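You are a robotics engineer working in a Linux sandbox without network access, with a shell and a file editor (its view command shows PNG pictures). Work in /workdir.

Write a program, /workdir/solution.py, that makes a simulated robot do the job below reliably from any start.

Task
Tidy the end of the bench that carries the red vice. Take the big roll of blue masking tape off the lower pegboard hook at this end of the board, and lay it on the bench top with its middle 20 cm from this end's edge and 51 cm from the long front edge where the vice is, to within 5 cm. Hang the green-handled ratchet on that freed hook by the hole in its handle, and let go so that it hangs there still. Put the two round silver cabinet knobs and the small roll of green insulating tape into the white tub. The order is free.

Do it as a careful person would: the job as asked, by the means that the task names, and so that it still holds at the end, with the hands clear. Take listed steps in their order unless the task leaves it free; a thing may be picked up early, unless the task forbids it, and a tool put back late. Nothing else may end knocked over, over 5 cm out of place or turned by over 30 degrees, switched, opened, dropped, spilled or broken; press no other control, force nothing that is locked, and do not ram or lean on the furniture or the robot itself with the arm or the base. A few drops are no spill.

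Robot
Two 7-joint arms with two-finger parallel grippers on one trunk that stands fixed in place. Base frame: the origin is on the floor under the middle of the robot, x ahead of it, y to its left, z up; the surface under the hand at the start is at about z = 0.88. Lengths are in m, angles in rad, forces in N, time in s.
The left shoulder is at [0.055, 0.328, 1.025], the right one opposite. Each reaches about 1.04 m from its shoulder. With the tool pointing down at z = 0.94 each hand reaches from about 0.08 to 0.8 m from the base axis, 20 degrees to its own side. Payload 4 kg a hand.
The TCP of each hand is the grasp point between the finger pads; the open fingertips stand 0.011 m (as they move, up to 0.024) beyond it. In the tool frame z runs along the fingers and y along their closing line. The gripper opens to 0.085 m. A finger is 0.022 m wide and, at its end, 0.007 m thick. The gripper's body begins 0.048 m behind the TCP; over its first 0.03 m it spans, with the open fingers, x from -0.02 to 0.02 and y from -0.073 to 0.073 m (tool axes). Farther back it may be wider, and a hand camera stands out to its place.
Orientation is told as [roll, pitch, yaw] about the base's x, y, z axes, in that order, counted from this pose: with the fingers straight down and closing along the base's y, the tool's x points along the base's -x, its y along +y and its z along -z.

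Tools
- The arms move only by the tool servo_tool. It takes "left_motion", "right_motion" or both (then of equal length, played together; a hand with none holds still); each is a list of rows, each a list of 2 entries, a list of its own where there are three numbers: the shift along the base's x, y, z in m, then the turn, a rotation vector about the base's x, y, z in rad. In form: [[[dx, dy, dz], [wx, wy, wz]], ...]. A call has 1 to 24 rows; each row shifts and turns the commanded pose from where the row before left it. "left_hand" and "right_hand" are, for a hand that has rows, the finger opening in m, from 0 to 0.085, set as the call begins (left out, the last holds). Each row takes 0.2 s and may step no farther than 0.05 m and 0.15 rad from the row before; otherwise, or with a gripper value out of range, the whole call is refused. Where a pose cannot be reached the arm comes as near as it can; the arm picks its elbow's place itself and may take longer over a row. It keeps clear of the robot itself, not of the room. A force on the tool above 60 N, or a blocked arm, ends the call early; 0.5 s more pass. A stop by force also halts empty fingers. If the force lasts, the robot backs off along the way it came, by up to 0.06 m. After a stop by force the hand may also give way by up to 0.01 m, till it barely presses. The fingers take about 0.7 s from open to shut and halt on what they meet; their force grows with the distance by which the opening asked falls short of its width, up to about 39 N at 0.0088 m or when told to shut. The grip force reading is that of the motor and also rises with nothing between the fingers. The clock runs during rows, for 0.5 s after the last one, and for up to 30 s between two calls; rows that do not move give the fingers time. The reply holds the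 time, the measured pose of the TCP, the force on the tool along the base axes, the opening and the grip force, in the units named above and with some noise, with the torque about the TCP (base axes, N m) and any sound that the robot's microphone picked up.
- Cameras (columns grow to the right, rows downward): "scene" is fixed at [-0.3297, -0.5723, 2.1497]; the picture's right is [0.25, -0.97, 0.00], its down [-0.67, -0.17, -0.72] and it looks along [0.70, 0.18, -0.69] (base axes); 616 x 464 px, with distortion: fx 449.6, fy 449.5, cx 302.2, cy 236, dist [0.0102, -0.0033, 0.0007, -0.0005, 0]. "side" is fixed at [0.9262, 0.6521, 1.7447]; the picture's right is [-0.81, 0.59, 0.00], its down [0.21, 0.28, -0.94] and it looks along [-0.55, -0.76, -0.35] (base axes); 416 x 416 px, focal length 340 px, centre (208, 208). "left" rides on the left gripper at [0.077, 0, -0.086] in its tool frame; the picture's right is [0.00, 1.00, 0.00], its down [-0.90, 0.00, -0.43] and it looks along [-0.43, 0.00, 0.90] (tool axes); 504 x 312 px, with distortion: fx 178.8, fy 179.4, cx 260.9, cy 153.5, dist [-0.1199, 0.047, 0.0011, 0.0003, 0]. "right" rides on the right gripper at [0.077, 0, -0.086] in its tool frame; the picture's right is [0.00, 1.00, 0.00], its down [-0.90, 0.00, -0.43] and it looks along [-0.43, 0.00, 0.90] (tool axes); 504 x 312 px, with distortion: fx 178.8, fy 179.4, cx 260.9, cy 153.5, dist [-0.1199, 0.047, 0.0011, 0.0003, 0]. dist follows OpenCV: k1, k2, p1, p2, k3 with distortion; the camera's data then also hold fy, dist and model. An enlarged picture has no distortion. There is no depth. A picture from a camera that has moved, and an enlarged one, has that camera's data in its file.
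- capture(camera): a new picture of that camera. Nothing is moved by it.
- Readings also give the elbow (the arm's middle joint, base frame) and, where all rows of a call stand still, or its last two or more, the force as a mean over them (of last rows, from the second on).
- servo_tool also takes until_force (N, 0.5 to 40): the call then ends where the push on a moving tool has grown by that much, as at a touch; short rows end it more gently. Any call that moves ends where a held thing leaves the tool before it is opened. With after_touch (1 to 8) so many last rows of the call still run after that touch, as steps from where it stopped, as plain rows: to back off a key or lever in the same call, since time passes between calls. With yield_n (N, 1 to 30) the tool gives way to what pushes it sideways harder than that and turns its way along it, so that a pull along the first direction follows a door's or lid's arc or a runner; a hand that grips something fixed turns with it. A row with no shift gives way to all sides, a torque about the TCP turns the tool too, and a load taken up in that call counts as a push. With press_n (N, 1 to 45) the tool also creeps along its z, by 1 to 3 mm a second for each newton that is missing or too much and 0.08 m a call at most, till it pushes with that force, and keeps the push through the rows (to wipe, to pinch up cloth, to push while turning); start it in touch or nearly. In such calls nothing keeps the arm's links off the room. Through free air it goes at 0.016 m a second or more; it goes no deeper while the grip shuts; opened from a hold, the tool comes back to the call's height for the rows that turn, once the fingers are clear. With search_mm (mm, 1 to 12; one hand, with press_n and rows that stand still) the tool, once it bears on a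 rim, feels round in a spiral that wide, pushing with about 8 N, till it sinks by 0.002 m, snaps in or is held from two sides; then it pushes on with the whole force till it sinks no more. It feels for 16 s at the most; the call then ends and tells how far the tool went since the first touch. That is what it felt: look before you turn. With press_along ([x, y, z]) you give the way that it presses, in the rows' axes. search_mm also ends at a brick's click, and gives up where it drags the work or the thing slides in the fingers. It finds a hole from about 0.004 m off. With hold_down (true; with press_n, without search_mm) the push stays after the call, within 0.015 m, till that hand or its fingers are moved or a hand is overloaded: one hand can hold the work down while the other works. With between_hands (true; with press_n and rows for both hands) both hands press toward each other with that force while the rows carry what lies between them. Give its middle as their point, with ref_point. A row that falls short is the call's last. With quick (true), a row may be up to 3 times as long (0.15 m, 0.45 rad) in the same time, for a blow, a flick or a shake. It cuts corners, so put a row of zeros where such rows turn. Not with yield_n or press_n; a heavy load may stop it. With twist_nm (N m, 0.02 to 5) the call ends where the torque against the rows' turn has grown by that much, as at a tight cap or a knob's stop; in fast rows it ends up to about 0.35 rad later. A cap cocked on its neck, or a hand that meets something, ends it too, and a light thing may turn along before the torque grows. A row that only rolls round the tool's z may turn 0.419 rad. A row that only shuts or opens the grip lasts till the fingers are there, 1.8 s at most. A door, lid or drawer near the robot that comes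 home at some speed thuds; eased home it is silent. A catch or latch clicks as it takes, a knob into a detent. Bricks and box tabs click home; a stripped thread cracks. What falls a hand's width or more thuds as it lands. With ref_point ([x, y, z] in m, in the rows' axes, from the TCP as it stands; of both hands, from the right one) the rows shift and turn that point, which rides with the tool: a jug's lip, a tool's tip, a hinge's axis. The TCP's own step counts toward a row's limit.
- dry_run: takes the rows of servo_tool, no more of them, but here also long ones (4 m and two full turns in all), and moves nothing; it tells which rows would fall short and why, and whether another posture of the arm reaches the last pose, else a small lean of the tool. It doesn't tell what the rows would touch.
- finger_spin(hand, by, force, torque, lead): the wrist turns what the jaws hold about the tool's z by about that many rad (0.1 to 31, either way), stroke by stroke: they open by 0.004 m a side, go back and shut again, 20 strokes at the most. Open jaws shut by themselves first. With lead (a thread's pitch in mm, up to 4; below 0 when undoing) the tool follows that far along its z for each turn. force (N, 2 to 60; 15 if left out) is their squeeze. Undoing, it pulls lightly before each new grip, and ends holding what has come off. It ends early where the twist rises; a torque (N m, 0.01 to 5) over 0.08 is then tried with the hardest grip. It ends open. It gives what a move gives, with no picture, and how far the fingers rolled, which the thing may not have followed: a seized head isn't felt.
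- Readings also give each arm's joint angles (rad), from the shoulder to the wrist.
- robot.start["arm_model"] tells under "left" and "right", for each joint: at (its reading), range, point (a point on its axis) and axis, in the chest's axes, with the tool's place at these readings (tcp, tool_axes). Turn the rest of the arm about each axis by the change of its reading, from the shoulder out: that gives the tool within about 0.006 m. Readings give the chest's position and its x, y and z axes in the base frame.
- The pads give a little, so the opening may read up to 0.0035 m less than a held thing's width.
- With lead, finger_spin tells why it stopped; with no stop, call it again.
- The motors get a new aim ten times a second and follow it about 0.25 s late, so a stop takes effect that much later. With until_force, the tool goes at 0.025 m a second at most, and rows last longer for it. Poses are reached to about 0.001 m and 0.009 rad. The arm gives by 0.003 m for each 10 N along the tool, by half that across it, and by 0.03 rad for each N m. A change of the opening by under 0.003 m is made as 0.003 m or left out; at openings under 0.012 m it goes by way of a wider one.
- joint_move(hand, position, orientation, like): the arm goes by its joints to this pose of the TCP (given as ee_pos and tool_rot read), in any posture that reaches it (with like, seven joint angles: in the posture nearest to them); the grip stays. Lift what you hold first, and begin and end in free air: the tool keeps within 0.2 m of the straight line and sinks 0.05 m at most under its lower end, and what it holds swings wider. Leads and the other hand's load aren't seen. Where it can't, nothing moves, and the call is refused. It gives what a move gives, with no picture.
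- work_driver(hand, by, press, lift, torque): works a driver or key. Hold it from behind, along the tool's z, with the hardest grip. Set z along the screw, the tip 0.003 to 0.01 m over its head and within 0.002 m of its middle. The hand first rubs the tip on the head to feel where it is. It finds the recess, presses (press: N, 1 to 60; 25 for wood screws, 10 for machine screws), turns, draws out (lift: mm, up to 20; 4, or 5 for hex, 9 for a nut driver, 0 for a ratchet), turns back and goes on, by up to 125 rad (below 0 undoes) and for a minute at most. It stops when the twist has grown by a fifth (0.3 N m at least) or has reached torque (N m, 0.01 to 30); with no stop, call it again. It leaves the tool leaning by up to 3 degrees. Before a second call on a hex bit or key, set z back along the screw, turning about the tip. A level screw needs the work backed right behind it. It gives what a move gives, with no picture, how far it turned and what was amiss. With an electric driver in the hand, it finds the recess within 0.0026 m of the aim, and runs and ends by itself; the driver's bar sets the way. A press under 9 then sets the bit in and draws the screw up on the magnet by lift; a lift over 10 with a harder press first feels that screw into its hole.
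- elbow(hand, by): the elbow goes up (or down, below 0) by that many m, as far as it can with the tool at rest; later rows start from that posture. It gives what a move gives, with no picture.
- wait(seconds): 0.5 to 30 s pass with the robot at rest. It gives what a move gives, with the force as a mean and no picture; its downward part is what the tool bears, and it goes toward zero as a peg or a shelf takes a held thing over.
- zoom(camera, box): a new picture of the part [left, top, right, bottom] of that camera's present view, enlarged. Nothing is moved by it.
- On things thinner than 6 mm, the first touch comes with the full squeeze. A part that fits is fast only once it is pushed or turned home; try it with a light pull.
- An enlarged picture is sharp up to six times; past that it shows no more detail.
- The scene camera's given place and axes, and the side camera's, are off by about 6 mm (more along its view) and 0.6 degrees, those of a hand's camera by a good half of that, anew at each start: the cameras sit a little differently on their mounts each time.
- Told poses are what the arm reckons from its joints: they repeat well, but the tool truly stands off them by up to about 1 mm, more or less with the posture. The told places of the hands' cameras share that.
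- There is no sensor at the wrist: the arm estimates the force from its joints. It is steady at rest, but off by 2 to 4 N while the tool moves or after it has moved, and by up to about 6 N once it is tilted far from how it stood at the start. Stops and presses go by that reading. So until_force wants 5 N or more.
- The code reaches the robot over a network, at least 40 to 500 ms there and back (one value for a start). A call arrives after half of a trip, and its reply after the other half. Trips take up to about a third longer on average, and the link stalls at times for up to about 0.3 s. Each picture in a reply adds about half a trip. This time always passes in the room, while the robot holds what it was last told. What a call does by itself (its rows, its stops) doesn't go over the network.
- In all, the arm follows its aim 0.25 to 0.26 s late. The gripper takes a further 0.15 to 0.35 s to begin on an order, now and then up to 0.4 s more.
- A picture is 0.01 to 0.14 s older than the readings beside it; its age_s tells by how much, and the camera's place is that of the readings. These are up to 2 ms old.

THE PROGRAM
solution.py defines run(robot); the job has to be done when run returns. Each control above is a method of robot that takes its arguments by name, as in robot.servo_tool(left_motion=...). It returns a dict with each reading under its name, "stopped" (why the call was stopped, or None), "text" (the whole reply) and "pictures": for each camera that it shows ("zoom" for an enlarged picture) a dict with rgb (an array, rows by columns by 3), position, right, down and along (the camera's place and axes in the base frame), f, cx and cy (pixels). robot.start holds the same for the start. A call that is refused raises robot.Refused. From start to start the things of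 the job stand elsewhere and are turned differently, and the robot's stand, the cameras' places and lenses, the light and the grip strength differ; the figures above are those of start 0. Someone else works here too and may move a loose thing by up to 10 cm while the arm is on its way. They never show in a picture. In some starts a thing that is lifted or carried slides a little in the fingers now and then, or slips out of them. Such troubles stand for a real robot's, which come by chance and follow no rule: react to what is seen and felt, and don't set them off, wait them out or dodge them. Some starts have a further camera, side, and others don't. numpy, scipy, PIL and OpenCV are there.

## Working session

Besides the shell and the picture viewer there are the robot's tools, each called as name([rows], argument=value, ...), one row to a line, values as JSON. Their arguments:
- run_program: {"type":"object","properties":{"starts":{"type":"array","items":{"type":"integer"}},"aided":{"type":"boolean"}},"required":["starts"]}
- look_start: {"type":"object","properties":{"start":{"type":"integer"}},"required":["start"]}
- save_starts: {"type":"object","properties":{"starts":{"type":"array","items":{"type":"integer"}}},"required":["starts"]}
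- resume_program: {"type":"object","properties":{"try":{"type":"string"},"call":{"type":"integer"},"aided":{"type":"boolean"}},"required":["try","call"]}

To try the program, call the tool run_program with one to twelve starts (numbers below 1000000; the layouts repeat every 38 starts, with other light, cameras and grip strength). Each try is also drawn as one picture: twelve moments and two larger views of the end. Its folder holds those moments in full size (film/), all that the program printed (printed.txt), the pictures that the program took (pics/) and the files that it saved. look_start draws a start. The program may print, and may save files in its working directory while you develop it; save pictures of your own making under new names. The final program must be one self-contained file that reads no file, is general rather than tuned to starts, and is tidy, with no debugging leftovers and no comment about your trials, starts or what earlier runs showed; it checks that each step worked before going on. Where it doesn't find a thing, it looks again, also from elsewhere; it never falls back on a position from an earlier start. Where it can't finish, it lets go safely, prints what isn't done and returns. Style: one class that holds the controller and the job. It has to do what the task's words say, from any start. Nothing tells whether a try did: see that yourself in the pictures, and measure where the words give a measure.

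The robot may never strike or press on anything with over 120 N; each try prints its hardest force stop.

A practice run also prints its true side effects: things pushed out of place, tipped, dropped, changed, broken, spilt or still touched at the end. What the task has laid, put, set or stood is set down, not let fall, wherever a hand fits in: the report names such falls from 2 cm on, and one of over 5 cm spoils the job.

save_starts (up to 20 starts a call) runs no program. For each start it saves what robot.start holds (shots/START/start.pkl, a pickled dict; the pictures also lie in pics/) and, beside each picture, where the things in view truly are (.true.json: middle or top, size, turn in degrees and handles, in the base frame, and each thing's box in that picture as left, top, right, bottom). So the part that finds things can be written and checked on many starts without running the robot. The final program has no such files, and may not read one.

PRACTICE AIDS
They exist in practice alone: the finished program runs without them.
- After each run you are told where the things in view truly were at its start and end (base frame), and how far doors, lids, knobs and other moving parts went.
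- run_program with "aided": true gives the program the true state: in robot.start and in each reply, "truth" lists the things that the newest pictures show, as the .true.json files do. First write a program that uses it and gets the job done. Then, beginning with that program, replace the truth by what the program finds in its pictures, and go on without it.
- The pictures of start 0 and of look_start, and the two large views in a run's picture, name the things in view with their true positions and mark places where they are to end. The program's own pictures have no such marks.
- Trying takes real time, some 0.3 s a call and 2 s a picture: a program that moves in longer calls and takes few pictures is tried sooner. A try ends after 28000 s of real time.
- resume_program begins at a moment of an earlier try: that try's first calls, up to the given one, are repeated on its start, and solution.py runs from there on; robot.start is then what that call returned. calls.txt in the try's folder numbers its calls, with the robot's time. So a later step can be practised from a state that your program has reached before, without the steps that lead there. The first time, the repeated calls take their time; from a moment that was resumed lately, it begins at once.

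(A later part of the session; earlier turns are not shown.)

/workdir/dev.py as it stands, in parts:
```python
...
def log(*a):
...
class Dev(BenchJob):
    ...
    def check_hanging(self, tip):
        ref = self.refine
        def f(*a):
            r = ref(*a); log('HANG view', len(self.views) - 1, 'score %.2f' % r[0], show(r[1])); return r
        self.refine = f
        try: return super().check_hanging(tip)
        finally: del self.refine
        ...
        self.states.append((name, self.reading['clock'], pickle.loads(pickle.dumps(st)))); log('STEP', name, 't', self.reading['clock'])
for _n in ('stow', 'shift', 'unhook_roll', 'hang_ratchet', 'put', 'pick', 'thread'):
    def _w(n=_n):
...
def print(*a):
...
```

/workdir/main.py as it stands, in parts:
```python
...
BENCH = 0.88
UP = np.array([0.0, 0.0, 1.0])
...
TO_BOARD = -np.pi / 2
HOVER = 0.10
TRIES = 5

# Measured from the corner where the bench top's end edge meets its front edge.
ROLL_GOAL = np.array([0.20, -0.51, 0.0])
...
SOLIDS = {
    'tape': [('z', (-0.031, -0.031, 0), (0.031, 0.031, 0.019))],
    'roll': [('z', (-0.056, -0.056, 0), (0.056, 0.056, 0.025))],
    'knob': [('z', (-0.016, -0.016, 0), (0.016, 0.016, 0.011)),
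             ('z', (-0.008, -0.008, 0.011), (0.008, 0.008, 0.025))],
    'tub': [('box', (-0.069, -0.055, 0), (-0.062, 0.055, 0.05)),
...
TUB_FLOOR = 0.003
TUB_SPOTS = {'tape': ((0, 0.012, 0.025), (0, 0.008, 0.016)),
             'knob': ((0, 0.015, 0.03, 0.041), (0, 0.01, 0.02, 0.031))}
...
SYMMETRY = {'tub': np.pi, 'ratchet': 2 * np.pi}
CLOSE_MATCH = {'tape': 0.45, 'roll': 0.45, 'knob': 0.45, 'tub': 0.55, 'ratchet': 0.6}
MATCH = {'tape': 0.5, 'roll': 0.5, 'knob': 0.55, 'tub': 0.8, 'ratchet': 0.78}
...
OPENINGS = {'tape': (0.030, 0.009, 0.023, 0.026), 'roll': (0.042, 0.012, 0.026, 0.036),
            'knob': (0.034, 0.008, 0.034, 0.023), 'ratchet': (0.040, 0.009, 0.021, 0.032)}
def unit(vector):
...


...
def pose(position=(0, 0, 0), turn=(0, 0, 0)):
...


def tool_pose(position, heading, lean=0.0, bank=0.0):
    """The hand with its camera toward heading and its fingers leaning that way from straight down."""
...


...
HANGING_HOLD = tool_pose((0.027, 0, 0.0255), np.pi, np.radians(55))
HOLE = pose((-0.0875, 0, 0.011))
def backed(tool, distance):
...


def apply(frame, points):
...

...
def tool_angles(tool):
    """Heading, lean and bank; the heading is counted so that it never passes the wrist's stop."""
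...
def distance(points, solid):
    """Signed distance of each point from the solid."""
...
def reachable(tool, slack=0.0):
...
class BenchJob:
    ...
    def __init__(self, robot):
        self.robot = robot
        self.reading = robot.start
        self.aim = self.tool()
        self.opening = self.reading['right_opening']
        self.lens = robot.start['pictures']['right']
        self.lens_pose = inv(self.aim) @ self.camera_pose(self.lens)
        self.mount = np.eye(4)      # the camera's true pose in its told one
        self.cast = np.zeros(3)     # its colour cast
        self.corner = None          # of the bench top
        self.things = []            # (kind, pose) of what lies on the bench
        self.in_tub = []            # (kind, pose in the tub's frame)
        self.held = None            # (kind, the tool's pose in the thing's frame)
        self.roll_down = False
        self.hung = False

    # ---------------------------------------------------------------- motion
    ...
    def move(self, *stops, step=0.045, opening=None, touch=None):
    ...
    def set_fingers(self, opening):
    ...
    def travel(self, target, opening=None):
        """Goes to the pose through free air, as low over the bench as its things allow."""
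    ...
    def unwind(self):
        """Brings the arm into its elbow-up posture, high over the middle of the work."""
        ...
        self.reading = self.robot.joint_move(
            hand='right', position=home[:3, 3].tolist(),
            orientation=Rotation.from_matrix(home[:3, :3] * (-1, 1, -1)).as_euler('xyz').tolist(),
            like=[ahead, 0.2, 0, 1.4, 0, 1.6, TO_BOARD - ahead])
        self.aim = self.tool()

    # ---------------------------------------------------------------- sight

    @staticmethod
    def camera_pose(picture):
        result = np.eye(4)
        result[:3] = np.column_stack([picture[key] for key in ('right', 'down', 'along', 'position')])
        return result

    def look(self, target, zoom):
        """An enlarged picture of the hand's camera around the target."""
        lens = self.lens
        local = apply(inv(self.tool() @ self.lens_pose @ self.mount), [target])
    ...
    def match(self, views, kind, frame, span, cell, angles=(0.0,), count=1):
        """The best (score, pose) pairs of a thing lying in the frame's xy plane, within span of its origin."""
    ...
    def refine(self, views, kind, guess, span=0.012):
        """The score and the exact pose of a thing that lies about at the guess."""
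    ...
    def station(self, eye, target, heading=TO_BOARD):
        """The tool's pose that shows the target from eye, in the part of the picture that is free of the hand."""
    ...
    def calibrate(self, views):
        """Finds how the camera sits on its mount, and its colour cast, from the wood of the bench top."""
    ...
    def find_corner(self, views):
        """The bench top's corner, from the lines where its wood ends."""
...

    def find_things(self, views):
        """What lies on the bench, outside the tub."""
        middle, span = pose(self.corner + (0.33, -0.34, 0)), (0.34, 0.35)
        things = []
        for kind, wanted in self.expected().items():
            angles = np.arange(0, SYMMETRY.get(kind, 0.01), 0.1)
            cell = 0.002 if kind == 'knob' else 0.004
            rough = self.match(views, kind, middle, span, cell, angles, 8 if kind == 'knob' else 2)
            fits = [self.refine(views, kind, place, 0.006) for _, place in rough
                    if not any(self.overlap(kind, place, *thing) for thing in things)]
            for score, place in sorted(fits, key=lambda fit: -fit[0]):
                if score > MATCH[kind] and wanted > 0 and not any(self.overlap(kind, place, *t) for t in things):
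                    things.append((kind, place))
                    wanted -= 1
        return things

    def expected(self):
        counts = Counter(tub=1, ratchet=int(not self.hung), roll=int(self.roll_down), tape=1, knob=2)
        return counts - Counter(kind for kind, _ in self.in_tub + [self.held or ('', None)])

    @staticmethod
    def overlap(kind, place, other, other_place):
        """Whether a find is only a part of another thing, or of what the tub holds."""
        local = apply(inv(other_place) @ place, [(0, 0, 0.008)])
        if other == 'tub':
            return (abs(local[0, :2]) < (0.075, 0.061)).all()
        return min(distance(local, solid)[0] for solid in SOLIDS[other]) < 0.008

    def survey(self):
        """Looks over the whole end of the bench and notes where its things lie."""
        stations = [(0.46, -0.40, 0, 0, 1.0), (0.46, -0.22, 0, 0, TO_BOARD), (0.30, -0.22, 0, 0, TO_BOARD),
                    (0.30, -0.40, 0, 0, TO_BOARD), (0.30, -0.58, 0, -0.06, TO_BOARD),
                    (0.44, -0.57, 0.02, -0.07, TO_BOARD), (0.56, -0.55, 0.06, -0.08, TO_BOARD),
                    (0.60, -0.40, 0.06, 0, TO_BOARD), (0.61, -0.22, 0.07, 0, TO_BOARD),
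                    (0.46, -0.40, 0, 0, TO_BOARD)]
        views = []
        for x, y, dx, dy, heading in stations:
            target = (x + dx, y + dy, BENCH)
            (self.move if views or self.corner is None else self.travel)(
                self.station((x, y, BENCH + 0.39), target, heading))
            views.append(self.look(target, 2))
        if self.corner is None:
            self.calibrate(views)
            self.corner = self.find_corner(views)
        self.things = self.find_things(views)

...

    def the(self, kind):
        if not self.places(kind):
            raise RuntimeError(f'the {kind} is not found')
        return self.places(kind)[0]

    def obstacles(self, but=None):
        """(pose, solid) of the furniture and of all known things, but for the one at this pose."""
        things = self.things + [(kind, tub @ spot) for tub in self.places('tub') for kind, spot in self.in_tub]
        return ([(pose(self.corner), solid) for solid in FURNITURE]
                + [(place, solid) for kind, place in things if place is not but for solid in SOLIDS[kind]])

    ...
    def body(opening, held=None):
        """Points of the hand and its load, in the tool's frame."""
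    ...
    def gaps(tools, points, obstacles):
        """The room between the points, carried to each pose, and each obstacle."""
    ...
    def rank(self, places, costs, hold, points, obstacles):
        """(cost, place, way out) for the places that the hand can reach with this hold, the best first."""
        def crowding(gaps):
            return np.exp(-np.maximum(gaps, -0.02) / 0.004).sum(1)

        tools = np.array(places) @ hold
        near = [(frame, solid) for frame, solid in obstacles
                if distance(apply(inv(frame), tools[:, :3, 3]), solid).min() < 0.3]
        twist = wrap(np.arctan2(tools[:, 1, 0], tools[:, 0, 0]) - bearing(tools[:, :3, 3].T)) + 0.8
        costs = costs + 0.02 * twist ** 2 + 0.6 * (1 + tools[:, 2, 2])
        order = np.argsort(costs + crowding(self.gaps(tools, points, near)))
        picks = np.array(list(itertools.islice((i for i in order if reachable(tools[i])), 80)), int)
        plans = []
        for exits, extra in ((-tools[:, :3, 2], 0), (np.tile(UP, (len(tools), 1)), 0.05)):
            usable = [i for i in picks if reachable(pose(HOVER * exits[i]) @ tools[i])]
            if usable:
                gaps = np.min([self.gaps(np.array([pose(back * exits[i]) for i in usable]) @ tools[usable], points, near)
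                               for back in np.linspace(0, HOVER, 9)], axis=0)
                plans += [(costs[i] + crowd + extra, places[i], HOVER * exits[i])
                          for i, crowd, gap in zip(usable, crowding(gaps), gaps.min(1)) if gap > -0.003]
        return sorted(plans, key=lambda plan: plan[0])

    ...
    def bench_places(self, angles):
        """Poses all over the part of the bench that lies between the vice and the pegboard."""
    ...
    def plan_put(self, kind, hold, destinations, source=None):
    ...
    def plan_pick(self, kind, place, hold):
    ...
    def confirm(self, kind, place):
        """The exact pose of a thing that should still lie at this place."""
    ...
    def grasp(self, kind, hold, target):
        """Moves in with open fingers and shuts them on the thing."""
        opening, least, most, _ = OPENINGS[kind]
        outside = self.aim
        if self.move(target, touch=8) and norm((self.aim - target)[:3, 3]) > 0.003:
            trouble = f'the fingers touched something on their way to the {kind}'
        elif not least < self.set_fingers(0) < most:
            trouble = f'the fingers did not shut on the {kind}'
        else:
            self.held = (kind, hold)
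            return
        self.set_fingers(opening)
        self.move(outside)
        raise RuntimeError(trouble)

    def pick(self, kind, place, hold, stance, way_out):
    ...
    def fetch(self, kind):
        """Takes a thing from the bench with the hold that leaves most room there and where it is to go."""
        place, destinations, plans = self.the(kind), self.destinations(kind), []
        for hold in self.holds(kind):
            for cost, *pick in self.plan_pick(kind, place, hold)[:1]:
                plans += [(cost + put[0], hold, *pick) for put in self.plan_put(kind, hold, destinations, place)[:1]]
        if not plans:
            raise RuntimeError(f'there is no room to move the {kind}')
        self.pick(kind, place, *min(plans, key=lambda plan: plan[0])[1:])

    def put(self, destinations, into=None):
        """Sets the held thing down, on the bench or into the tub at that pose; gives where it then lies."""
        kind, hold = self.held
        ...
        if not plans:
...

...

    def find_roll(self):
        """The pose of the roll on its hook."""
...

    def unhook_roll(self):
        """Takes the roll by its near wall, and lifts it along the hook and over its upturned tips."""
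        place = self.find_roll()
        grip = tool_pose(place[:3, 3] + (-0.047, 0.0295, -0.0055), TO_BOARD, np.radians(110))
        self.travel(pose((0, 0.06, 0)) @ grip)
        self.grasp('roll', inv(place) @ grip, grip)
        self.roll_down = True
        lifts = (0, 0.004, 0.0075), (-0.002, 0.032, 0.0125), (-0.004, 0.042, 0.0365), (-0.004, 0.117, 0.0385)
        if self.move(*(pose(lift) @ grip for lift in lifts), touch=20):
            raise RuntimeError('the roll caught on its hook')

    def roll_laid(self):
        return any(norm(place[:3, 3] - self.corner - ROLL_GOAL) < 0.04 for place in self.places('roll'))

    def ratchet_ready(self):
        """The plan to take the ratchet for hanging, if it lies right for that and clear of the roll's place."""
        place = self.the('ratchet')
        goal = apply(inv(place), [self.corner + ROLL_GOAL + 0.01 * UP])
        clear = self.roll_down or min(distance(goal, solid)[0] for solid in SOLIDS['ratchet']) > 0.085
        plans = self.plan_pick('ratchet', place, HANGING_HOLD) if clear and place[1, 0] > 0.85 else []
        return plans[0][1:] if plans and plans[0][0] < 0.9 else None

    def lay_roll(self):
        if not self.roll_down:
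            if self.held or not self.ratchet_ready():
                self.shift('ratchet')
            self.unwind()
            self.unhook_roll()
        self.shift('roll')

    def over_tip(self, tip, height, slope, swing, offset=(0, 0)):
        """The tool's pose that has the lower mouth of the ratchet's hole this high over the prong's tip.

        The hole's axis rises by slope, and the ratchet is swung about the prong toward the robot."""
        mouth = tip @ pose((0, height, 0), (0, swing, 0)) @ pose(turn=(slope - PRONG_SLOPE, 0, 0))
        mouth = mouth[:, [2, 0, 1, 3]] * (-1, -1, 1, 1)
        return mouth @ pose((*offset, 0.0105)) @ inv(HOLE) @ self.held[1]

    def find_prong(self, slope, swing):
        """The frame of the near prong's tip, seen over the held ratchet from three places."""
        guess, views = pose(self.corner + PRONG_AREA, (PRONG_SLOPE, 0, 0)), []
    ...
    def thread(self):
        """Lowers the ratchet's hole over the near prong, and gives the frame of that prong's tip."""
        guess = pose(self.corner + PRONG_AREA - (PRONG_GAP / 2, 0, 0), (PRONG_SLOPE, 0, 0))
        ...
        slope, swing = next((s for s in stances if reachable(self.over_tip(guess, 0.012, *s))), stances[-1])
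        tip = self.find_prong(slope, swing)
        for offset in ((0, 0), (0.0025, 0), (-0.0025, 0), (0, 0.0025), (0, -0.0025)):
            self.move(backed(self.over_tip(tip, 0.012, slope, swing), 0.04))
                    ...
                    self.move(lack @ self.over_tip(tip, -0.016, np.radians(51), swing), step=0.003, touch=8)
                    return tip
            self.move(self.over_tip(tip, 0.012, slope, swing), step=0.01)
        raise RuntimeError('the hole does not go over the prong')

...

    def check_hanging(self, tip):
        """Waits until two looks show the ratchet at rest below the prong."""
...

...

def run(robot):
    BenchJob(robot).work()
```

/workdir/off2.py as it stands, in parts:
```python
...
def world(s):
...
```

```bash
cd /workdir && python3 - <<'E'
s=open('main.py').read()
def rep(a,b,n=1):
    global s
    assert s.count(a)==n,(a,s.count(a))
    s=s.replace(a,b)
def between(a,b,new):
    global s
    i=s.index(a); j=s.index(b,i); s=s[:i]+new+s[j:]
rep("TRIES = 5\n","TRIES = 6\nROUNDS = 20\nCOUNTS = {'tub': 1, 'ratchet': 1, 'roll': 1, 'tape': 1, 'knob': 2}\n"
"""
# Where the camera surveys the bench from: x, y, how far aside of that it looks, and the hand's heading.
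STATIONS = [(0.46, -0.40, 0, 0, 1.0), (0.46, -0.22, 0, 0, TO_BOARD), (0.30, -0.22, 0, 0, TO_BOARD),
            (0.30, -0.40, 0, 0, TO_BOARD), (0.30, -0.58, 0, -0.06, TO_BOARD),
            (0.44, -0.57, 0.02, -0.07, TO_BOARD), (0.56, -0.55, 0.06, -0.08, TO_BOARD),
            (0.60, -0.40, 0.06, 0, TO_BOARD), (0.61, -0.22, 0.07, 0, TO_BOARD), (0.46, -0.40, 0, 0, TO_BOARD)]
MORE_STATIONS = [(0.54, -0.30, 0.1, -0.06, 0), (0.62, -0.12, 0.15, -0.15, -0.6), (0.44, -0.12, 0, -0.1, -0.8),
                 (0.24, -0.30, 0, 0, -0.8), (0.26, -0.54, 0, -0.16, -1.2), (0.42, -0.54, 0.05, -0.2, -1.2),
                 (0.56, -0.56, 0.2, -0.12, -0.6)]
""")
rep("""        self.roll_down = False
        self.hung = False
""","""        self.failed = []            # poses of the tool at which a pick or a put went wrong
        self.roll_down = False
        self.tip = None             # the frame of the prong's tip that the ratchet goes on
        self.hung = None            # the ratchet's pose on the hook
""")
between("    def find_things(self, views):","    @staticmethod\n    def overlap",'''    def find_things(self, views):
        """Notes what lies on the bench. A thing known to be put away has to be seen there more surely."""
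        middle, span = pose(self.corner + (0.33, -0.34, 0)), (0.34, 0.35)
        turn = sum(np.arctan2(tub[1, 0], tub[0, 0]) for tub in self.places('tub'))
        self.things = []
        for kind in COUNTS:
            angles = turn + np.arange(0, SYMMETRY.get(kind, 0.01), 0.1) - np.pi / 2
            cell = 0.002 if kind == 'knob' else 0.004
            rough = self.match(views, kind, middle, span, cell, angles, 8 if kind == 'knob' else 2)
            fits = [self.refine(views, kind, place, 0.006) for _, place in rough
                    if not any(self.overlap(kind, place, *thing) for thing in self.things)]
            for score, place in sorted(fits, key=lambda fit: -fit[0]):
                if any(self.overlap(kind, place, *thing) for thing in self.things):
                    continue
                if score > MATCH[kind] + 0.1 and not self.missing(kind):
                    self.forget(kind)
                if score > MATCH[kind] and self.missing(kind):
                    self.things.append((kind, place))

    def forget(self, kind):
        """Gives up the belief that one thing of this kind is put away."""
        if kind == 'ratchet':
            self.hung = None
        elif self.stowed(kind):
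            del self.in_tub[[other for other, _ in self.in_tub].index(kind)]

    def search_tub(self):
        """Looks into the tub for what is not found outside it."""
        tub = self.the('tub')
        self.travel(self.station(np.minimum(tub[:3, 3] + EYE_HEIGHT * UP, (0.6, 1, 2)), tub[:3, 3]))
        view = self.look(tub[:3, 3], 4)
        for kind, span in (('tape', (0.034, 0.024)), ('knob', (0.048, 0.038))):
            for score, place in self.match([view], kind, tub @ pose(TUB_FLOOR * UP), span, 0.001, count=3):
                spot = inv(tub) @ place
                new = not any(self.overlap(kind, spot, *thing) for thing in self.in_tub)
                if new and score > CLOSE_MATCH[kind] and self.missing(kind):
                    self.in_tub.append((kind, spot))

''')
rep("HOVER = 0.10\n","HOVER = 0.10\nEYE_HEIGHT = 0.39\n")
between("    def survey(self):","    def the(self, kind):",'''    def look_around(self, stations):
        """Pictures of the bench from those of the stations where the hand and its load have room."""
        views = []
        for x, y, dx, dy, heading in stations:
            target = (x + dx, y + dy, BENCH)
            tool = self.station((x, y, BENCH + EYE_HEIGHT), target, heading)
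            if self.corner is None:
                self.move(tool)
            elif self.gaps(tool[None], self.body(self.opening, self.held), self.obstacles()).min() > 0.015:
                self.travel(tool)
            else:
                continue
            views.append(self.look(target, 2))
        return views

    def survey(self):
        """Looks over this end of the bench, and again from elsewhere if something is missing."""
        views = []
        for stations in (STATIONS, MORE_STATIONS):
            views += self.look_around(stations)
            if self.corner is None:
                self.calibrate(views)
                self.corner = self.find_corner(views)
            self.find_things(views)
            if self.places('tub') and any(map(self.missing, TUB_SPOTS)):
                self.search_tub()
            if not any(self.missing(kind) for kind in COUNTS if kind != 'roll' or self.roll_down):
                return

    # ---------------------------------------------------------------- planning

    def places(self, kind):
        return [place for other, place in self.things if other == kind]

    def stowed(self, kind):
        return [other for other, _ in self.in_tub].count(kind)

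    def holding(self, kind):
        return self.held is not None and self.held[0] == kind

    def missing(self, kind):
        put_away = self.hung is not None if kind == 'ratchet' else self.stowed(kind)
        return len(self.places(kind)) + self.holding(kind) + put_away < COUNTS[kind]

''')
rep("""for kind, spot in self.in_tub]
        return ([(pose""","""for kind, spot in self.in_tub]
        things += [] if self.hung is None else [('ratchet', self.hung)]
        return ([(pose""")
rep("""        order = np.argsort(""","""        for failed in self.failed:
            costs += 2 * (norm((tools - failed)[:, :3, 3], axis=1) < 0.015) * (tools[:, :3, 0] @ failed[:3, 0] > 0.9)
        order = np.argsort(""")
rep("""        self.set_fingers(opening)
        self.move(outside)
""","""        self.failed.append(target)
        self.set_fingers(opening)
        self.move(outside)
""")
rep("""        place, destinations, plans = self.the(kind), self.destinations(kind), []
""","""        self.set_aside()
        place, destinations, plans = self.the(kind), self.destinations(kind), []
""")
between("    def put(self, destinations, into=None):","    def find_roll(self):",'''    def put(self, place, way_out, tub=None):
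        """Sets the held thing down, on the bench or into the tub at that pose, and notes where it then lies."""
        kind, hold = self.held
        self.travel(pose(way_out) @ place @ hold)
        if tub is not None:
            place = self.confirm('tub', tub) @ inv(tub) @ place
        target = place @ hold
        self.move(target, pose(-0.004 * UP) @ target, touch=6)
        if (self.tool() - target)[2, 3] > (0.014 if tub is None else 0.022):
            self.failed.append(target)
            self.move(pose(way_out) @ target)
            raise RuntimeError(f'something is in the way of the {kind}')
        self.held = None
        self.set_fingers(max(OPENINGS[kind][3], self.reading['right_opening'] + 0.007))
        self.move(pose(way_out) @ target, step=0.02)
        seen = self.spot(kind, place)
        if seen is None:
            raise RuntimeError(f'the {kind} is not seen where it was set down')
        if tub is None:
            self.things.append((kind, seen))
        else:
            self.in_tub.append((kind, inv(self.confirm('tub', tub)) @ seen))

    def set_aside(self):
        """Lays what the hand holds, if anything, on a free part of the bench."""
        if self.held:
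            places = self.bench_places(np.arange(8) * np.pi / 4)
            costs = np.array([float(norm(place[:3, 3] - self.corner - ROLL_GOAL) < 0.16) for place in places])
            plans = self.plan_put(*self.held, (places, costs))
            if not plans:
                raise RuntimeError(f'there is no room to set the {self.held[0]} down')
            self.put(*plans[0][1:])

    def deliver(self, kind):
        """Takes a thing to where it belongs: into the tub, or to its place on the bench."""
        if not self.holding(kind):
            self.fetch(kind)
        plans = self.plan_put(*self.held, self.destinations(kind))
        if plans:
            self.put(*plans[0][1:], self.the('tub') if kind in TUB_SPOTS else None)
        else:
            self.set_aside()

    # ---------------------------------------------------------------- the job

''')
between("    def unhook_roll(self):","    def over_tip(",'''    def unhook_roll(self):
        """Takes the roll by its near wall, and lifts it along the hook and over its upturned tips."""
        place = self.find_roll()
        grip = tool_pose(place[:3, 3] + (-0.047, 0.0295, -0.0055), TO_BOARD, np.radians(110))
        outside = pose((0, 0.06, 0)) @ grip
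        self.travel(outside)
        self.grasp('roll', inv(place) @ grip, grip)
        self.roll_down = True
        lifts = (0, 0.004, 0.0075), (-0.002, 0.032, 0.0125), (-0.004, 0.042, 0.0365), (-0.004, 0.117, 0.0385)
        if self.move(*(pose(lift) @ grip for lift in lifts), touch=20):
            self.move(grip, touch=20)
            self.held = None
            self.set_fingers(OPENINGS['roll'][0])
            self.move(outside)
            raise RuntimeError('the roll caught on its hook')

    def roll_laid(self):
        return any(norm(place[:3, 3] - self.corner - ROLL_GOAL) < 0.04 for place in self.places('roll'))

    def lay_roll(self):
        if not self.holding('roll') and not self.places('roll'):
            self.set_aside()
            self.unwind()
            self.unhook_roll()
        self.deliver('roll')

    def hanging_pick(self):
        """The plan to take the ratchet for hanging, if it lies right for that and clear of the roll's place."""
        place = self.the('ratchet')
        goal = apply(inv(place), [self.corner + ROLL_GOAL + 0.01 * UP])
        clear = self.roll_laid() or min(distance(goal, solid)[0] for solid in SOLIDS['ratchet']) > 0.085
        plans = self.plan_pick('ratchet', place, HANGING_HOLD) if clear and place[1, 0] > 0.85 else []
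        return plans[0][1:] if plans and plans[0][0] < 0.9 else None

    def ratchet_ready(self):
        if self.places('ratchet') and not self.holding('roll'):
            return self.hanging_pick() is not None
        return not self.holding('ratchet')

''')
rep('''        """Lowers the ratchet's hole over the near prong, and gives the frame of that prong's tip."""''','''        """Lowers the ratchet's hole over the near prong."""''')
rep("        tip = self.find_prong(slope, swing)\n","        tip = self.tip = self.find_prong(slope, swing)\n")
rep("                    return tip\n","                    return\n")
between("    def check_hanging(self, tip):","def run(robot):",'''    def seat(self):
        """Pushes the ratchet down to the prong's bend, with a finger on either side of the tip."""
        off = unit((0, 1, 1))
        stances = [tool_pose(self.tip[:3, 3] - 0.012 * UP, TO_BOARD + swing, lean) @ pose((0.011, 0, -0.024))
                   for swing in np.radians(range(0, 45, 5)) for lean in np.radians((88, 94, 100))]
        seated = next((s for s in stances if reachable(pose(0.035 * off) @ s)), stances[-1])
        above = pose(0.035 * off) @ seated
        self.move(backed(above, 0.08), above, step=0.03, opening=0.012)
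        self.move(pose(-0.016 * off) @ seated, step=0.004, touch=28)
        self.move(above, backed(above, 0.08), pose(-0.05 * UP) @ backed(above, 0.15), step=0.03)

    def check_hanging(self):
        """Waits until two looks show the ratchet at rest below the prong."""
        place = pose(self.tip[:3, 3] - (0, 0.007, 0.016), (-0.85, 0, 0)) @ pose(turn=np.pi / 2 * UP) @ inv(HOLE)
        last = None
        for _ in range(8):
            self.robot.wait(seconds=2)
            score, seen = self.refine([self.look(place[:3, 3], 2)], 'ratchet', place, 0.03)
            if score > CLOSE_MATCH['ratchet']:
                if last is not None and norm((seen - last)[:3, 3]) < 0.002:
                    self.hung = seen
                    return
                last = seen
        raise RuntimeError('the ratchet is not seen hanging still')

    def hang_ratchet(self):
        self.set_aside()
        if not self.places('roll'):
            raise RuntimeError('the hook is not free')
        if self.places('ratchet') or self.tip is None:
            plan = self.hanging_pick()
            if not plan:
                raise RuntimeError('the ratchet does not lie right to be taken for hanging')
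            self.unwind()
            self.pick('ratchet', self.the('ratchet'), HANGING_HOLD, *plan)
            try:
                self.thread()
            except RuntimeError:
                self.move(*(pose((0, y, 0.028)) @ self.aim for y in (0.012, 0.08)), touch=20)
                raise
            self.held = None
            self.set_fingers(0.036)
            self.move(self.aim @ pose((0.012, 0, -0.06)), self.aim @ pose((0.012, 0, -0.09)), step=0.015)
        else:
            self.travel(tool_pose(self.tip[:3, 3] + (-0.04, 0.23, -0.03), TO_BOARD + 0.2, np.pi / 2))
        self.seat()
        self.check_hanging()

    def attempt(self, step):
        """Runs a step; tells what it gives, or True if it went wrong."""
        try:
            return step()
        except (RuntimeError, self.robot.Refused) as trouble:
            print(f'Trouble: {trouble}.')
            return True

    def work(self):
        """Works on the first open goal until a fresh survey shows none, surveying anew after any trouble."""
        goals = {
            'putting the green tape into the tub': (lambda: self.stowed('tape'), lambda: self.deliver('tape')),
            'putting both knobs into the tub': (lambda: self.stowed('knob') == 2, lambda: self.deliver('knob')),
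            'laying the ratchet ready': (self.ratchet_ready, lambda: self.deliver('ratchet')),
            'laying the blue roll at its place': (self.roll_laid, self.lay_roll),
            'hanging the ratchet on the hook': (lambda: self.hung is not None, self.hang_ratchet)}
        tries = Counter()

        def open_goals():
            return [name for name, (done, _) in goals.items() if not done()]

        def one_round():
            self.unwind()
            self.survey()
            acted = False
            while names := [name for name in open_goals() if tries[name] < TRIES]:
                tries[names[0]] += 1
                acted = True
                goals[names[0]][1]()
            return acted

        for _ in range(ROUNDS):
            if not self.attempt(one_round):
                break
        for step in (self.set_aside, self.unwind):
            for _ in range(TRIES):
                if not self.attempt(step):
                    break
        print('Not done: ' + '; '.join(open_goals()) + '.' if open_goals() else 'The job is done.')


''')
open('main.py','w').write(s)
d=open('dev.py').read()
d=d.replace("def check_hanging(self, tip):","def check_hanging(self):").replace("super().check_hanging(tip)","super().check_hanging()")
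d=d.replace("('stow', 'shift', 'unhook_roll', 'hang_ratchet', 'put', 'pick', 'thread')","('deliver', 'unhook_roll', 'hang_ratchet', 'put', 'pick', 'thread', 'seat')")
d=d.replace("    def find_roll(self):","""    def find_things(self, views):
        ref = self.refine; out = []
        self.refine = lambda v, k, *a: (out.append((k, ref(v, k, *a))), out[-1][1])[1]
        try: return super().find_things(views)
        finally:
            del self.refine; log('SCORES', *[k + str([round(float(r[0]), 2) for kk, r in sorted(out, key=lambda o: -o[1][0]) if kk == k][:3]) for k in COUNTS])
    def find_roll(self):""")
open('dev.py','w').write(d)
E
python3 mk.py && python3 - <<'E'
from off2 import *
j=world(0)
for st in STATIONS+MORE_STATIONS:
    x,y,dx,dy,h=st
    t=j.station((x,y,BENCH+EYE_HEIGHT),(x+dx,y+dy,BENCH),h)
    print(st,reachable(t),np.degrees(tool_angles(t)).round(),t[:3,3].round(3),[round(float(j.gaps(t[None],j.body(0.085 if not H else 0.016,H),j.obstacles()).min()),3) for H in (None,('ratchet',HANGING_HOLD))])
E
```

```text
(0.46, -0.4, 0, 0, 1.0) True [57.  8.  0.] [ 0.425 -0.454  1.174] [0.149, 0.11]
(0.46, -0.22, 0, 0, -1.5707963267948966) True [-90.   8.   0.] [ 0.46  -0.156  1.174] [0.142, 0.081]
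(0.3, -0.22, 0, 0, -1.5707963267948966) True [-90.   8.   0.] [ 0.3   -0.156  1.174] [0.142, 0.063]
(0.3, -0.4, 0, 0, -1.5707963267948966) True [-90.   8.   0.] [ 0.3   -0.336  1.174] [0.205, 0.161]
(0.3, -0.58, 0, -0.06, -1.5707963267948966) True [-90.  17.   0.] [ 0.3   -0.531  1.165] [0.209, 0.181]
(0.44, -0.57, 0.02, -0.07, -1.5707963267948966) True [-90.  18.   3.] [ 0.445 -0.524  1.164] [0.132, 0.153]
(0.56, -0.55, 0.06, -0.08, -1.5707963267948966) True [-90.  19.   9.] [ 0.576 -0.506  1.164] [0.072, 0.057]
(0.6, -0.4, 0.06, 0, -1.5707963267948966) True [-90.   8.   9.] [ 0.614 -0.336  1.175] [0.058, -0.019]
(0.61, -0.22, 0.07, 0, -1.5707963267948966) False [-90.   8.  10.] [ 0.627 -0.156  1.175] [0.192, 0.109]
(0.46, -0.4, 0, 0, -1.5707963267948966) True [-90.   8.   0.] [ 0.46  -0.336  1.174] [0.101, 0.119]
(0.54, -0.3, 0.1, -0.06, 0) True [-0. 22. -9.] [ 0.501 -0.317  1.162] [0.097, 0.007]
(0.62, -0.12, 0.15, -0.15, -0.6) True [-34.  36.  -6.] [ 0.604 -0.123  1.156] [0.186, 0.148]
(0.44, -0.12, 0, -0.1, -0.8) True [-46.  18. -10.] [ 0.394 -0.1    1.166] [0.132, 0.065]
(0.24, -0.3, 0, 0, -0.8) True [-46.   8.   0.] [ 0.195 -0.254  1.174] [0.158, 0.117]
(0.26, -0.54, 0, -0.16, -1.2) True [-69.  29.  -8.] [ 0.235 -0.522  1.159] [0.243, 0.175]
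(0.42, -0.54, 0.05, -0.2, -1.2) True [-69.  36.  -4.] [ 0.408 -0.531  1.155] [0.159, 0.162]
(0.56, -0.56, 0.2, -0.12, -0.6) True [-34.  39.   2.] [ 0.557 -0.553  1.155] [0.067, 0.078]
```

run_program(starts=[1,2,3,4,5,7,8,15])

```text
start 1: the program ran to its end; ended at 833 s after 374 calls; force stops 0; side effects: none; picture: runs/028_start1/film.png
truly, at the start (base frame, m): masking tape middle [0.402, -0.794, 1.591], turned -11.0 degrees; ratchet middle [0.396, -0.448, 0.896], turned 44.0 degrees; bottom right pegboard hook top [0.402, -0.761, 1.629], turned 180.0 degrees; insulating tape middle [0.438, -0.289, 0.889], turned -11.0 degrees; weighing tub inside top [0.643, -0.212, 0.883], turned -114.0 degrees; cabinet knob middle [0.345, -0.33, 0.892], turned -28.0 degrees; cabinet knob middle [0.451, -0.172, 0.892], turned -45.0 degrees; vice jaw middle [0.34, -0.097, 0.958], slid to 0.0 (shut 0.0, open 0.064); weighing tub middle [0.643, -0.212, 0.905], turned -114.0 degrees; vice screw handle middle [0.316, -0.007, 0.93], turned to 0.0 degrees (shut 0.0, open 3840.0); bench grinder wheels middle [0.77, -0.43, 1.005], turned to 0.0 degrees (shut 0.0, open 180.0)
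truly, at the end (base frame, m): 
truly, parts that move: vice jaw slides from 0 (shut) to 64 (open) mm: 0 at the start, 0 to 0 on the way, 0 at the end; vice screw handle turns from 0 (shut) to 3840 (open) degrees: 0 at the start, 0 to 0 on the way, 0 at the end; bench grinder wheels turns from 0 (shut) to 180 (open) degrees: 0 at the start, 0 to 0 on the way, 0 at the end; bench grinder switch turns from -7 (shut) to 7 (open) degrees: -7 at the start, -7 to -7 on the way, -7 at the end
Trouble: the ratchet is not seen hanging still.
Trouble: there is no room to move the ratchet.
Trouble: there is no room to move the ratchet.
Trouble: there is no room to move the ratchet.
Trouble: there is no room to move the ratchet.
Trouble: there is no room to move the ratchet.
Trouble: the ratchet does not lie right to be taken for hanging.
Trouble: the ratchet does not lie right to be taken for hanging.
Trouble: the ratchet does not lie right to be taken for hanging.
Trouble: the ratchet does not lie right to be taken for hanging.
Trouble: the ratchet does not lie right to be taken for hanging.
Not done: laying the ratchet ready; hanging the ratchet on the hook.

start 2: the program ran to its end; ended at 1286 s after 498 calls; force stops 0; side effects: none; picture: runs/028_start2/film.png
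truly, at the start (base frame, m): masking tape middle [0.402, -0.794, 1.591], turned -11.0 degrees; ratchet middle [0.49, -0.507, 0.896], turned 170.0 degrees; bottom right pegboard hook top [0.402, -0.761, 1.629], turned 180.0 degrees; insulating tape middle [0.498, -0.139, 0.889], turned 90.0 degrees; weighing tub inside top [0.461, -0.271, 0.883], turned 89.0 degrees; cabinet knob middle [0.406, -0.387, 0.892], turned -47.0 degrees; cabinet knob middle [0.278, -0.393, 0.892], turned 160.0 degrees; weighing tub middle [0.461, -0.271, 0.905], turned 89.0 degrees; vice jaw middle [0.34, -0.097, 0.958], slid to 0.0 (shut 0.0, open 0.064); vice screw handle middle [0.316, -0.007, 0.93], turned to 0.0 degrees (shut 0.0, open 3840.0); bench grinder wheels middle [0.77, -0.43, 1.005], turned to 0.0 degrees (shut 0.0, open 180.0)
truly, at the end (base frame, m): 
truly, parts that move: vice jaw slides from 0 (shut) to 64 (open) mm: 0 at the start, 0 to 0 on the way, 0 at the end; vice screw handle turns from 0 (shut) to 3840 (open) degrees: 0 at the start, 0 to 0 on the way, 0 at the end; bench grinder wheels turns from 0 (shut) to 180 (open) degrees: 0 at the start, 0 to 0 on the way, 0 at the end; bench grinder switch turns from -7 (shut) to 7 (open) degrees: -7 at the start, -7 to -7 on the way, -7 at the end
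Trouble: the knob slipped from the fingers.
Trouble: the knob slipped from the fingers.
Trouble: the tub is not where it was seen before.
Trouble: the tub is not where it was seen before.
Trouble: the tub is not where it was seen before.
Trouble: the ratchet is not seen hanging still.
Trouble: there is no room to move the ratchet.
Trouble: there is no room to move the ratchet.
Trouble: there is no room to move the ratchet.
Trouble: there is no room to move the ratchet.
Trouble: there is no room to move the ratchet.
Trouble: the ratchet does not lie right to be taken for hanging.
Trouble: the ratchet does not lie right to be taken for hanging.
Trouble: the ratchet does not lie right to be taken for hanging.
Trouble: the ratchet does not lie right to be taken for hanging.
Trouble: the ratchet does not lie right to be taken for hanging.
Not done: putting both knobs into the tub; laying the ratchet ready; hanging the ratchet on the hook.

start 3: the program ran to its end; ended at 418 s after 168 calls; force stops 0; side effects: none; picture: runs/028_start3/film.png
truly, at the start (base frame, m): masking tape middle [0.452, -0.844, 1.591], turned -11.0 degrees; ratchet middle [0.569, -0.563, 0.896], turned 174.0 degrees; bottom right pegboard hook top [0.452, -0.811, 1.629], turned 180.0 degrees; insulating tape middle [0.605, -0.369, 0.889], turned -24.0 degrees; weighing tub inside top [0.675, -0.234, 0.883], turned -179.0 degrees; cabinet knob middle [0.487, -0.228, 0.892], turned -162.0 degrees; cabinet knob middle [0.296, -0.624, 0.892], turned -156.0 degrees; vice jaw middle [0.39, -0.147, 0.958], slid to 0.0 (shut 0.0, open 0.064); vice screw handle middle [0.366, -0.057, 0.93], turned to 0.0 degrees (shut 0.0, open 3840.0); weighing tub middle [0.675, -0.234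, 0.905], turned -179.0 degrees
truly, at the end (base frame, m): 
truly, parts that move: vice jaw slides from 0 (shut) to 64 (open) mm: 0 at the start, 0 to 0 on the way, 0 at the end; vice screw handle turns from 0 (shut) to 3840 (open) degrees: 0 at the start, 0 to 0 on the way, 0 at the end; bench grinder wheels turns from 0 (shut) to 180 (open) degrees: 0 at the start, 0 to 0 on the way, 0 at the end; bench grinder switch turns from -7 (shut) to 7 (open) degrees: -7 at the start, -7 to -7 on the way, -7 at the end
Trouble: the ratchet is not where it was seen before.
The job is done.

start 4: the program ran to its end; ended at 808 s after 323 calls; force stops 0; side effects: none; picture: runs/028_start4/film.png
truly, at the start (base frame, m): masking tape middle [0.402, -0.794, 1.591], turned -11.0 degrees; ratchet middle [0.439, -0.361, 0.896], turned -135.0 degrees; bottom right pegboard hook top [0.402, -0.761, 1.629], turned 180.0 degrees; insulating tape middle [0.599, -0.154, 0.889], turned -118.0 degrees; weighing tub inside top [0.753, -0.268, 0.883], turned 97.0 degrees; cabinet knob middle [0.231, -0.399, 0.892], turned 2.0 degrees; cabinet knob middle [0.225, -0.304, 0.892], turned -5.0 degrees; vice jaw middle [0.34, -0.097, 0.958], slid to 0.0 (shut 0.0, open 0.064); vice screw handle middle [0.316, -0.007, 0.93], turned to 0.0 degrees (shut 0.0, open 3840.0); bench grinder wheels middle [0.77, -0.43, 1.005], turned to 0.0 degrees (shut 0.0, open 180.0); weighing tub middle [0.753, -0.268, 0.905], turned 97.0 degrees
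truly, at the end (base frame, m): 
truly, parts that move: vice jaw slides from 0 (shut) to 64 (open) mm: 0 at the start, 0 to 0 on the way, 0 at the end; vice screw handle turns from 0 (shut) to 3840 (open) degrees: 0 at the start, 0 to 0 on the way, 0 at the end; bench grinder wheels turns from 0 (shut) to 180 (open) degrees: 0 at the start, 0 to 0 on the way, 0 at the end; bench grinder switch turns from -7 (shut) to 7 (open) degrees: -7 at the start, -7 to -7 on the way, -7 at the end
Trouble: the knob slipped from the fingers.
Trouble: the knob slipped from the fingers.
Trouble: the fingers did not shut on the knob.
Trouble: the knob slipped from the fingers.
Trouble: the knob slipped from the fingers.
Trouble: the knob slipped from the fingers.
Trouble: the arm fell short of its aim.
Not done: putting both knobs into the tub.

start 5: the program ran to its end; ended at 631 s after 244 calls; force stops 0; side effects: none; picture: runs/028_start5/film.png
truly, at the start (base frame, m): masking tape middle [0.402, -0.794, 1.591], turned -11.0 degrees; ratchet middle [0.545, -0.515, 0.896], turned 28.0 degrees; bottom right pegboard hook top [0.402, -0.761, 1.629], turned 180.0 degrees; insulating tape middle [0.61, -0.148, 0.889], turned -99.0 degrees; weighing tub inside top [0.51, -0.286, 0.883], turned -106.0 degrees; cabinet knob middle [0.431, -0.173, 0.892], turned 84.0 degrees; cabinet knob middle [0.254, -0.299, 0.892], turned -80.0 degrees; weighing tub middle [0.51, -0.286, 0.905], turned -106.0 degrees; vice jaw middle [0.34, -0.097, 0.958], slid to 0.0 (shut 0.0, open 0.064); vice screw handle middle [0.316, -0.007, 0.93], turned to 0.0 degrees (shut 0.0, open 3840.0); bench grinder wheels middle [0.77, -0.43, 1.005], turned to 0.0 degrees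 (shut 0.0, open 180.0)
truly, at the end (base frame, m): masking tape middle [0.4, -0.607, 0.892], turned -74.0 degrees; ratchet middle [0.391, -0.662, 1.581], turned 91.0 degrees; bottom right pegboard hook top [0.402, -0.761, 1.629], turned 180.0 degrees; insulating tape middle [0.514, -0.261, 0.893], turned -73.0 degrees; weighing tub inside top [0.51, -0.286, 0.883], turned -106.0 degrees; cabinet knob middle [0.488, -0.323, 0.896], turned 74.0 degrees; cabinet knob middle [0.532, -0.325, 0.896], turned 178.0 degrees; weighing tub middle [0.51, -0.286, 0.905], turned -106.0 degrees; vice jaw middle [0.34, -0.097, 0.958], slid to 0.0 (shut 0.0, open 0.064); bench grinder wheels middle [0.77, -0.43, 1.005], turned to 0.0 degrees (shut 0.0, open 180.0); vice screw handle middle [0.316, -0.007, 0.93], turned to 0.0 degrees (shut 0.0, open 3840.0); bench grinder switch middle [0.77, -0.355, 0.908], turned to -7.0 degrees (shut -7.0, open 7.0)
truly, parts that move: vice jaw slides from 0 (shut) to 64 (open) mm: 0 at the start, 0 to 0 on the way, 0 at the end; vice screw handle turns from 0 (shut) to 3840 (open) degrees: 0 at the start, 0 to 0 on the way, 0 at the end; bench grinder wheels turns from 0 (shut) to 180 (open) degrees: 0 at the start, 0 to 0 on the way, 0 at the end; bench grinder switch turns from -7 (shut) to 7 (open) degrees: -7 at the start, -7 to -7 on the way, -7 at the end
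Trouble: the fingers did not shut on the tape.
Trouble: the knob slipped from the fingers.
Trouble: the ratchet slipped from the fingers.
Trouble: the roll slipped from the fingers.
The job is done.

start 7: the program ran to its end; ended at 703 s after 319 calls; force stops 0; side effects: none; picture: runs/028_start7/film.png
truly, at the start (base frame, m): masking tape middle [0.402, -0.794, 1.591], turned -11.0 degrees; ratchet middle [0.583, -0.575, 0.896], turned 91.0 degrees; bottom right pegboard hook top [0.402, -0.761, 1.629], turned 180.0 degrees; insulating tape middle [0.616, -0.202, 0.889], turned -65.0 degrees; weighing tub inside top [0.477, -0.194, 0.883], turned -93.0 degrees; cabinet knob middle [0.364, -0.557, 0.892], turned -2.0 degrees; cabinet knob middle [0.383, -0.405, 0.892], turned -102.0 degrees; weighing tub middle [0.477, -0.194, 0.905], turned -93.0 degrees; vice jaw middle [0.34, -0.097, 0.958], slid to 0.0 (shut 0.0, open 0.064); vice screw handle middle [0.316, -0.007, 0.93], turned to 0.0 degrees (shut 0.0, open 3840.0); bench grinder wheels middle [0.77, -0.43, 1.005], turned to 0.0 degrees (shut 0.0, open 180.0)
truly, at the end (base frame, m): masking tape middle [0.399, -0.618, 0.892], turned -72.0 degrees; ratchet middle [0.39, -0.674, 1.567], turned 92.0 degrees; bottom right pegboard hook top [0.402, -0.761, 1.629], turned 180.0 degrees; insulating tape middle [0.481, -0.218, 0.893], turned -71.0 degrees; weighing tub inside top [0.477, -0.194, 0.883], turned -93.0 degrees; cabinet knob middle [0.49, -0.154, 0.896], turned -16.0 degrees; cabinet knob middle [0.388, -0.398, 0.892], turned -100.0 degrees; weighing tub middle [0.477, -0.194, 0.905], turned -93.0 degrees; vice jaw middle [0.34, -0.097, 0.958], slid to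 0.0 (shut 0.0, open 0.064); bench grinder wheels middle [0.77, -0.43, 1.005], turned to 0.0 degrees (shut 0.0, open 180.0); vice screw handle middle [0.316, -0.007, 0.93], turned to 0.0 degrees (shut 0.0, open 3840.0); bench grinder switch middle [0.77, -0.355, 0.908], turned to -7.0 degrees (shut -7.0, open 7.0)
truly, parts that move: vice jaw slides from 0 (shut) to 64 (open) mm: 0 at the start, 0 to 0 on the way, 0 at the end; vice screw handle turns from 0 (shut) to 3840 (open) degrees: 0 at the start, 0 to 0 on the way, 0 at the end; bench grinder wheels turns from 0 (shut) to 180 (open) degrees: 0 at the start, 0 to 0 on the way, 0 at the end; bench grinder switch turns from -7 (shut) to 7 (open) degrees: -7 at the start, -7 to -7 on the way, -7 at the end
Trouble: the fingers did not shut on the tape.
Trouble: the knob slipped from the fingers.
Trouble: the knob slipped from the fingers.
Trouble: the knob slipped from the fingers.
Trouble: the knob slipped from the fingers.
Trouble: the knob slipped from the fingers.
Trouble: the ratchet is not where it was seen before.
Not done: putting both knobs into the tub.

start 8: the program ran to its end; ended at 1114 s after 446 calls; force stops 0; side effects: none; picture: runs/028_start8/film.png
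truly, at the start (base frame, m): masking tape middle [0.352, -0.844, 1.591], turned -11.0 degrees; ratchet middle [0.319, -0.575, 0.896], turned 7.0 degrees; bottom right pegboard hook top [0.352, -0.811, 1.629], turned 180.0 degrees; insulating tape middle [0.469, -0.221, 0.889], turned 5.0 degrees; weighing tub inside top [0.417, -0.366, 0.883], turned -124.0 degrees; cabinet knob middle [0.506, -0.585, 0.892], turned 62.0 degrees; cabinet knob middle [0.211, -0.27, 0.892], turned -158.0 degrees; weighing tub middle [0.417, -0.366, 0.905], turned -124.0 degrees; vice jaw middle [0.29, -0.147, 0.958], slid to 0.0 (shut 0.0, open 0.064); vice screw handle middle [0.266, -0.057, 0.93], turned to 0.0 degrees (shut 0.0, open 3840.0); bench grinder wheels middle [0.72, -0.48, 1.005], turned to 0.0 degrees (shut 0.0, open 180.0); bench grinder switch middle [0.72, -0.405, 0.908], turned to -7.0 degrees (shut -7.0, open 7.0)
truly, at the end (base frame, m): masking tape middle [0.338, -0.67, 0.892], turned -92.0 degrees; ratchet middle [0.342, -0.777, 0.909], turned 94.0 degrees; bottom right pegboard hook top [0.352, -0.811, 1.629], turned 180.0 degrees; insulating tape middle [0.398, -0.384, 0.893], turned 7.0 degrees; weighing tub inside top [0.417, -0.366, 0.883], turned -124.0 degrees; cabinet knob middle [0.461, -0.357, 0.896], turned 58.0 degrees; cabinet knob middle [0.431, -0.328, 0.896], turned 79.0 degrees; weighing tub middle [0.417, -0.366, 0.905], turned -124.0 degrees; vice jaw middle [0.29, -0.147, 0.958], slid to 0.0 (shut 0.0, open 0.064); bench grinder wheels middle [0.72, -0.48, 1.005], turned to 0.0 degrees (shut 0.0, open 180.0); bench grinder switch middle [0.72, -0.405, 0.908], turned to -7.0 degrees (shut -7.0, open 7.0); vice screw handle middle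 [0.266, -0.057, 0.93], turned to 0.0 degrees (shut 0.0, open 3840.0)
truly, parts that move: vice jaw slides from 0 (shut) to 64 (open) mm: 0 at the start, 0 to 0 on the way, 0 at the end; vice screw handle turns from 0 (shut) to 3840 (open) degrees: 0 at the start, 0 to 0 on the way, 0 at the end; bench grinder wheels turns from 0 (shut) to 180 (open) degrees: 0 at the start, 0 to 0 on the way, 0 at the end; bench grinder switch turns from -7 (shut) to 7 (open) degrees: -7 at the start, -7 to -7 on the way, -7 at the end
Trouble: the ratchet slipped from the fingers.
Trouble: the ratchet is not where it was seen before.
Trouble: the ratchet is not seen hanging still.
Trouble: the ratchet is not seen hanging still.
Trouble: the ratchet is not seen hanging still.
Trouble: the ratchet is not seen hanging still.
Trouble: the ratchet is not seen hanging still.
Not done: hanging the ratchet on the hook.

start 15: the program ran to its end; ended at 1258 s after 557 calls; force stops 0; side effects: none; picture: runs/028_start15/film.png
truly, at the start (base frame, m): masking tape middle [0.552, -0.844, 1.591], turned -11.0 degrees; ratchet middle [0.457, -0.502, 0.896], turned -26.0 degrees; bottom right pegboard hook top [0.552, -0.811, 1.629], turned 180.0 degrees; insulating tape middle [0.793, -0.218, 0.889], turned -128.0 degrees; weighing tub inside top [0.651, -0.223, 0.883], turned -17.0 degrees; cabinet knob middle [0.366, -0.213, 0.892], turned -176.0 degrees; cabinet knob middle [0.665, -0.463, 0.892], turned 106.0 degrees; vice jaw middle [0.49, -0.147, 0.958], slid to 0.0 (shut 0.0, open 0.064); vice screw handle middle [0.466, -0.057, 0.93], turned to 0.0 degrees (shut 0.0, open 3840.0); weighing tub middle [0.651, -0.223, 0.905], turned -17.0 degrees
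truly, at the end (base frame, m): masking tape middle [0.547, -0.671, 0.892], turned -44.0 degrees; ratchet middle [0.434, -0.842, 0.896], turned 16.0 degrees; bottom right pegboard hook top [0.552, -0.811, 1.629], turned 180.0 degrees; insulating tape middle [0.677, -0.231, 0.893], turned 148.0 degrees; weighing tub inside top [0.651, -0.223, 0.883], turned -17.0 degrees; cabinet knob middle [0.611, -0.244, 0.896], turned 4.0 degrees; cabinet knob middle [0.615, -0.202, 0.896], turned -164.0 degrees; vice jaw middle [0.49, -0.147, 0.958], slid to 0.0 (shut 0.0, open 0.064); weighing tub middle [0.651, -0.223, 0.905], turned -17.0 degrees; vice screw handle middle [0.466, -0.057, 0.93], turned to 0.0 degrees (shut 0.0, open 3840.0)
truly, parts that move: vice jaw slides from 0 (shut) to 64 (open) mm: 0 at the start, 0 to 0 on the way, 0 at the end; vice screw handle turns from 0 (shut) to 3840 (open) degrees: 0 at the start, 0 to 0 on the way, 0 at the end; bench grinder wheels turns from 0 (shut) to 180 (open) degrees: 0 at the start, 0 to 0 on the way, 0 at the end; bench grinder switch turns from -7 (shut) to 7 (open) degrees: -7 at the start, -7 to -7 on the way, -7 at the end
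Trouble: the fingers touched something on their way to the tape.
Trouble: the ratchet is not seen hanging still.
Trouble: there is no room to move the ratchet.
Trouble: there is no room to move the ratchet.
Trouble: there is no room to move the ratchet.
Trouble: there is no room to move the ratchet.
Trouble: there is no room to move the ratchet.
Trouble: the ratchet does not lie right to be taken for hanging.
Trouble: the ratchet does not lie right to be taken for hanging.
Trouble: the ratchet does not lie right to be taken for hanging.
Trouble: the ratchet does not lie right to be taken for hanging.
Trouble: the ratchet does not lie right to be taken for hanging.
Not done: laying the ratchet ready; hanging the ratchet on the hook.
```

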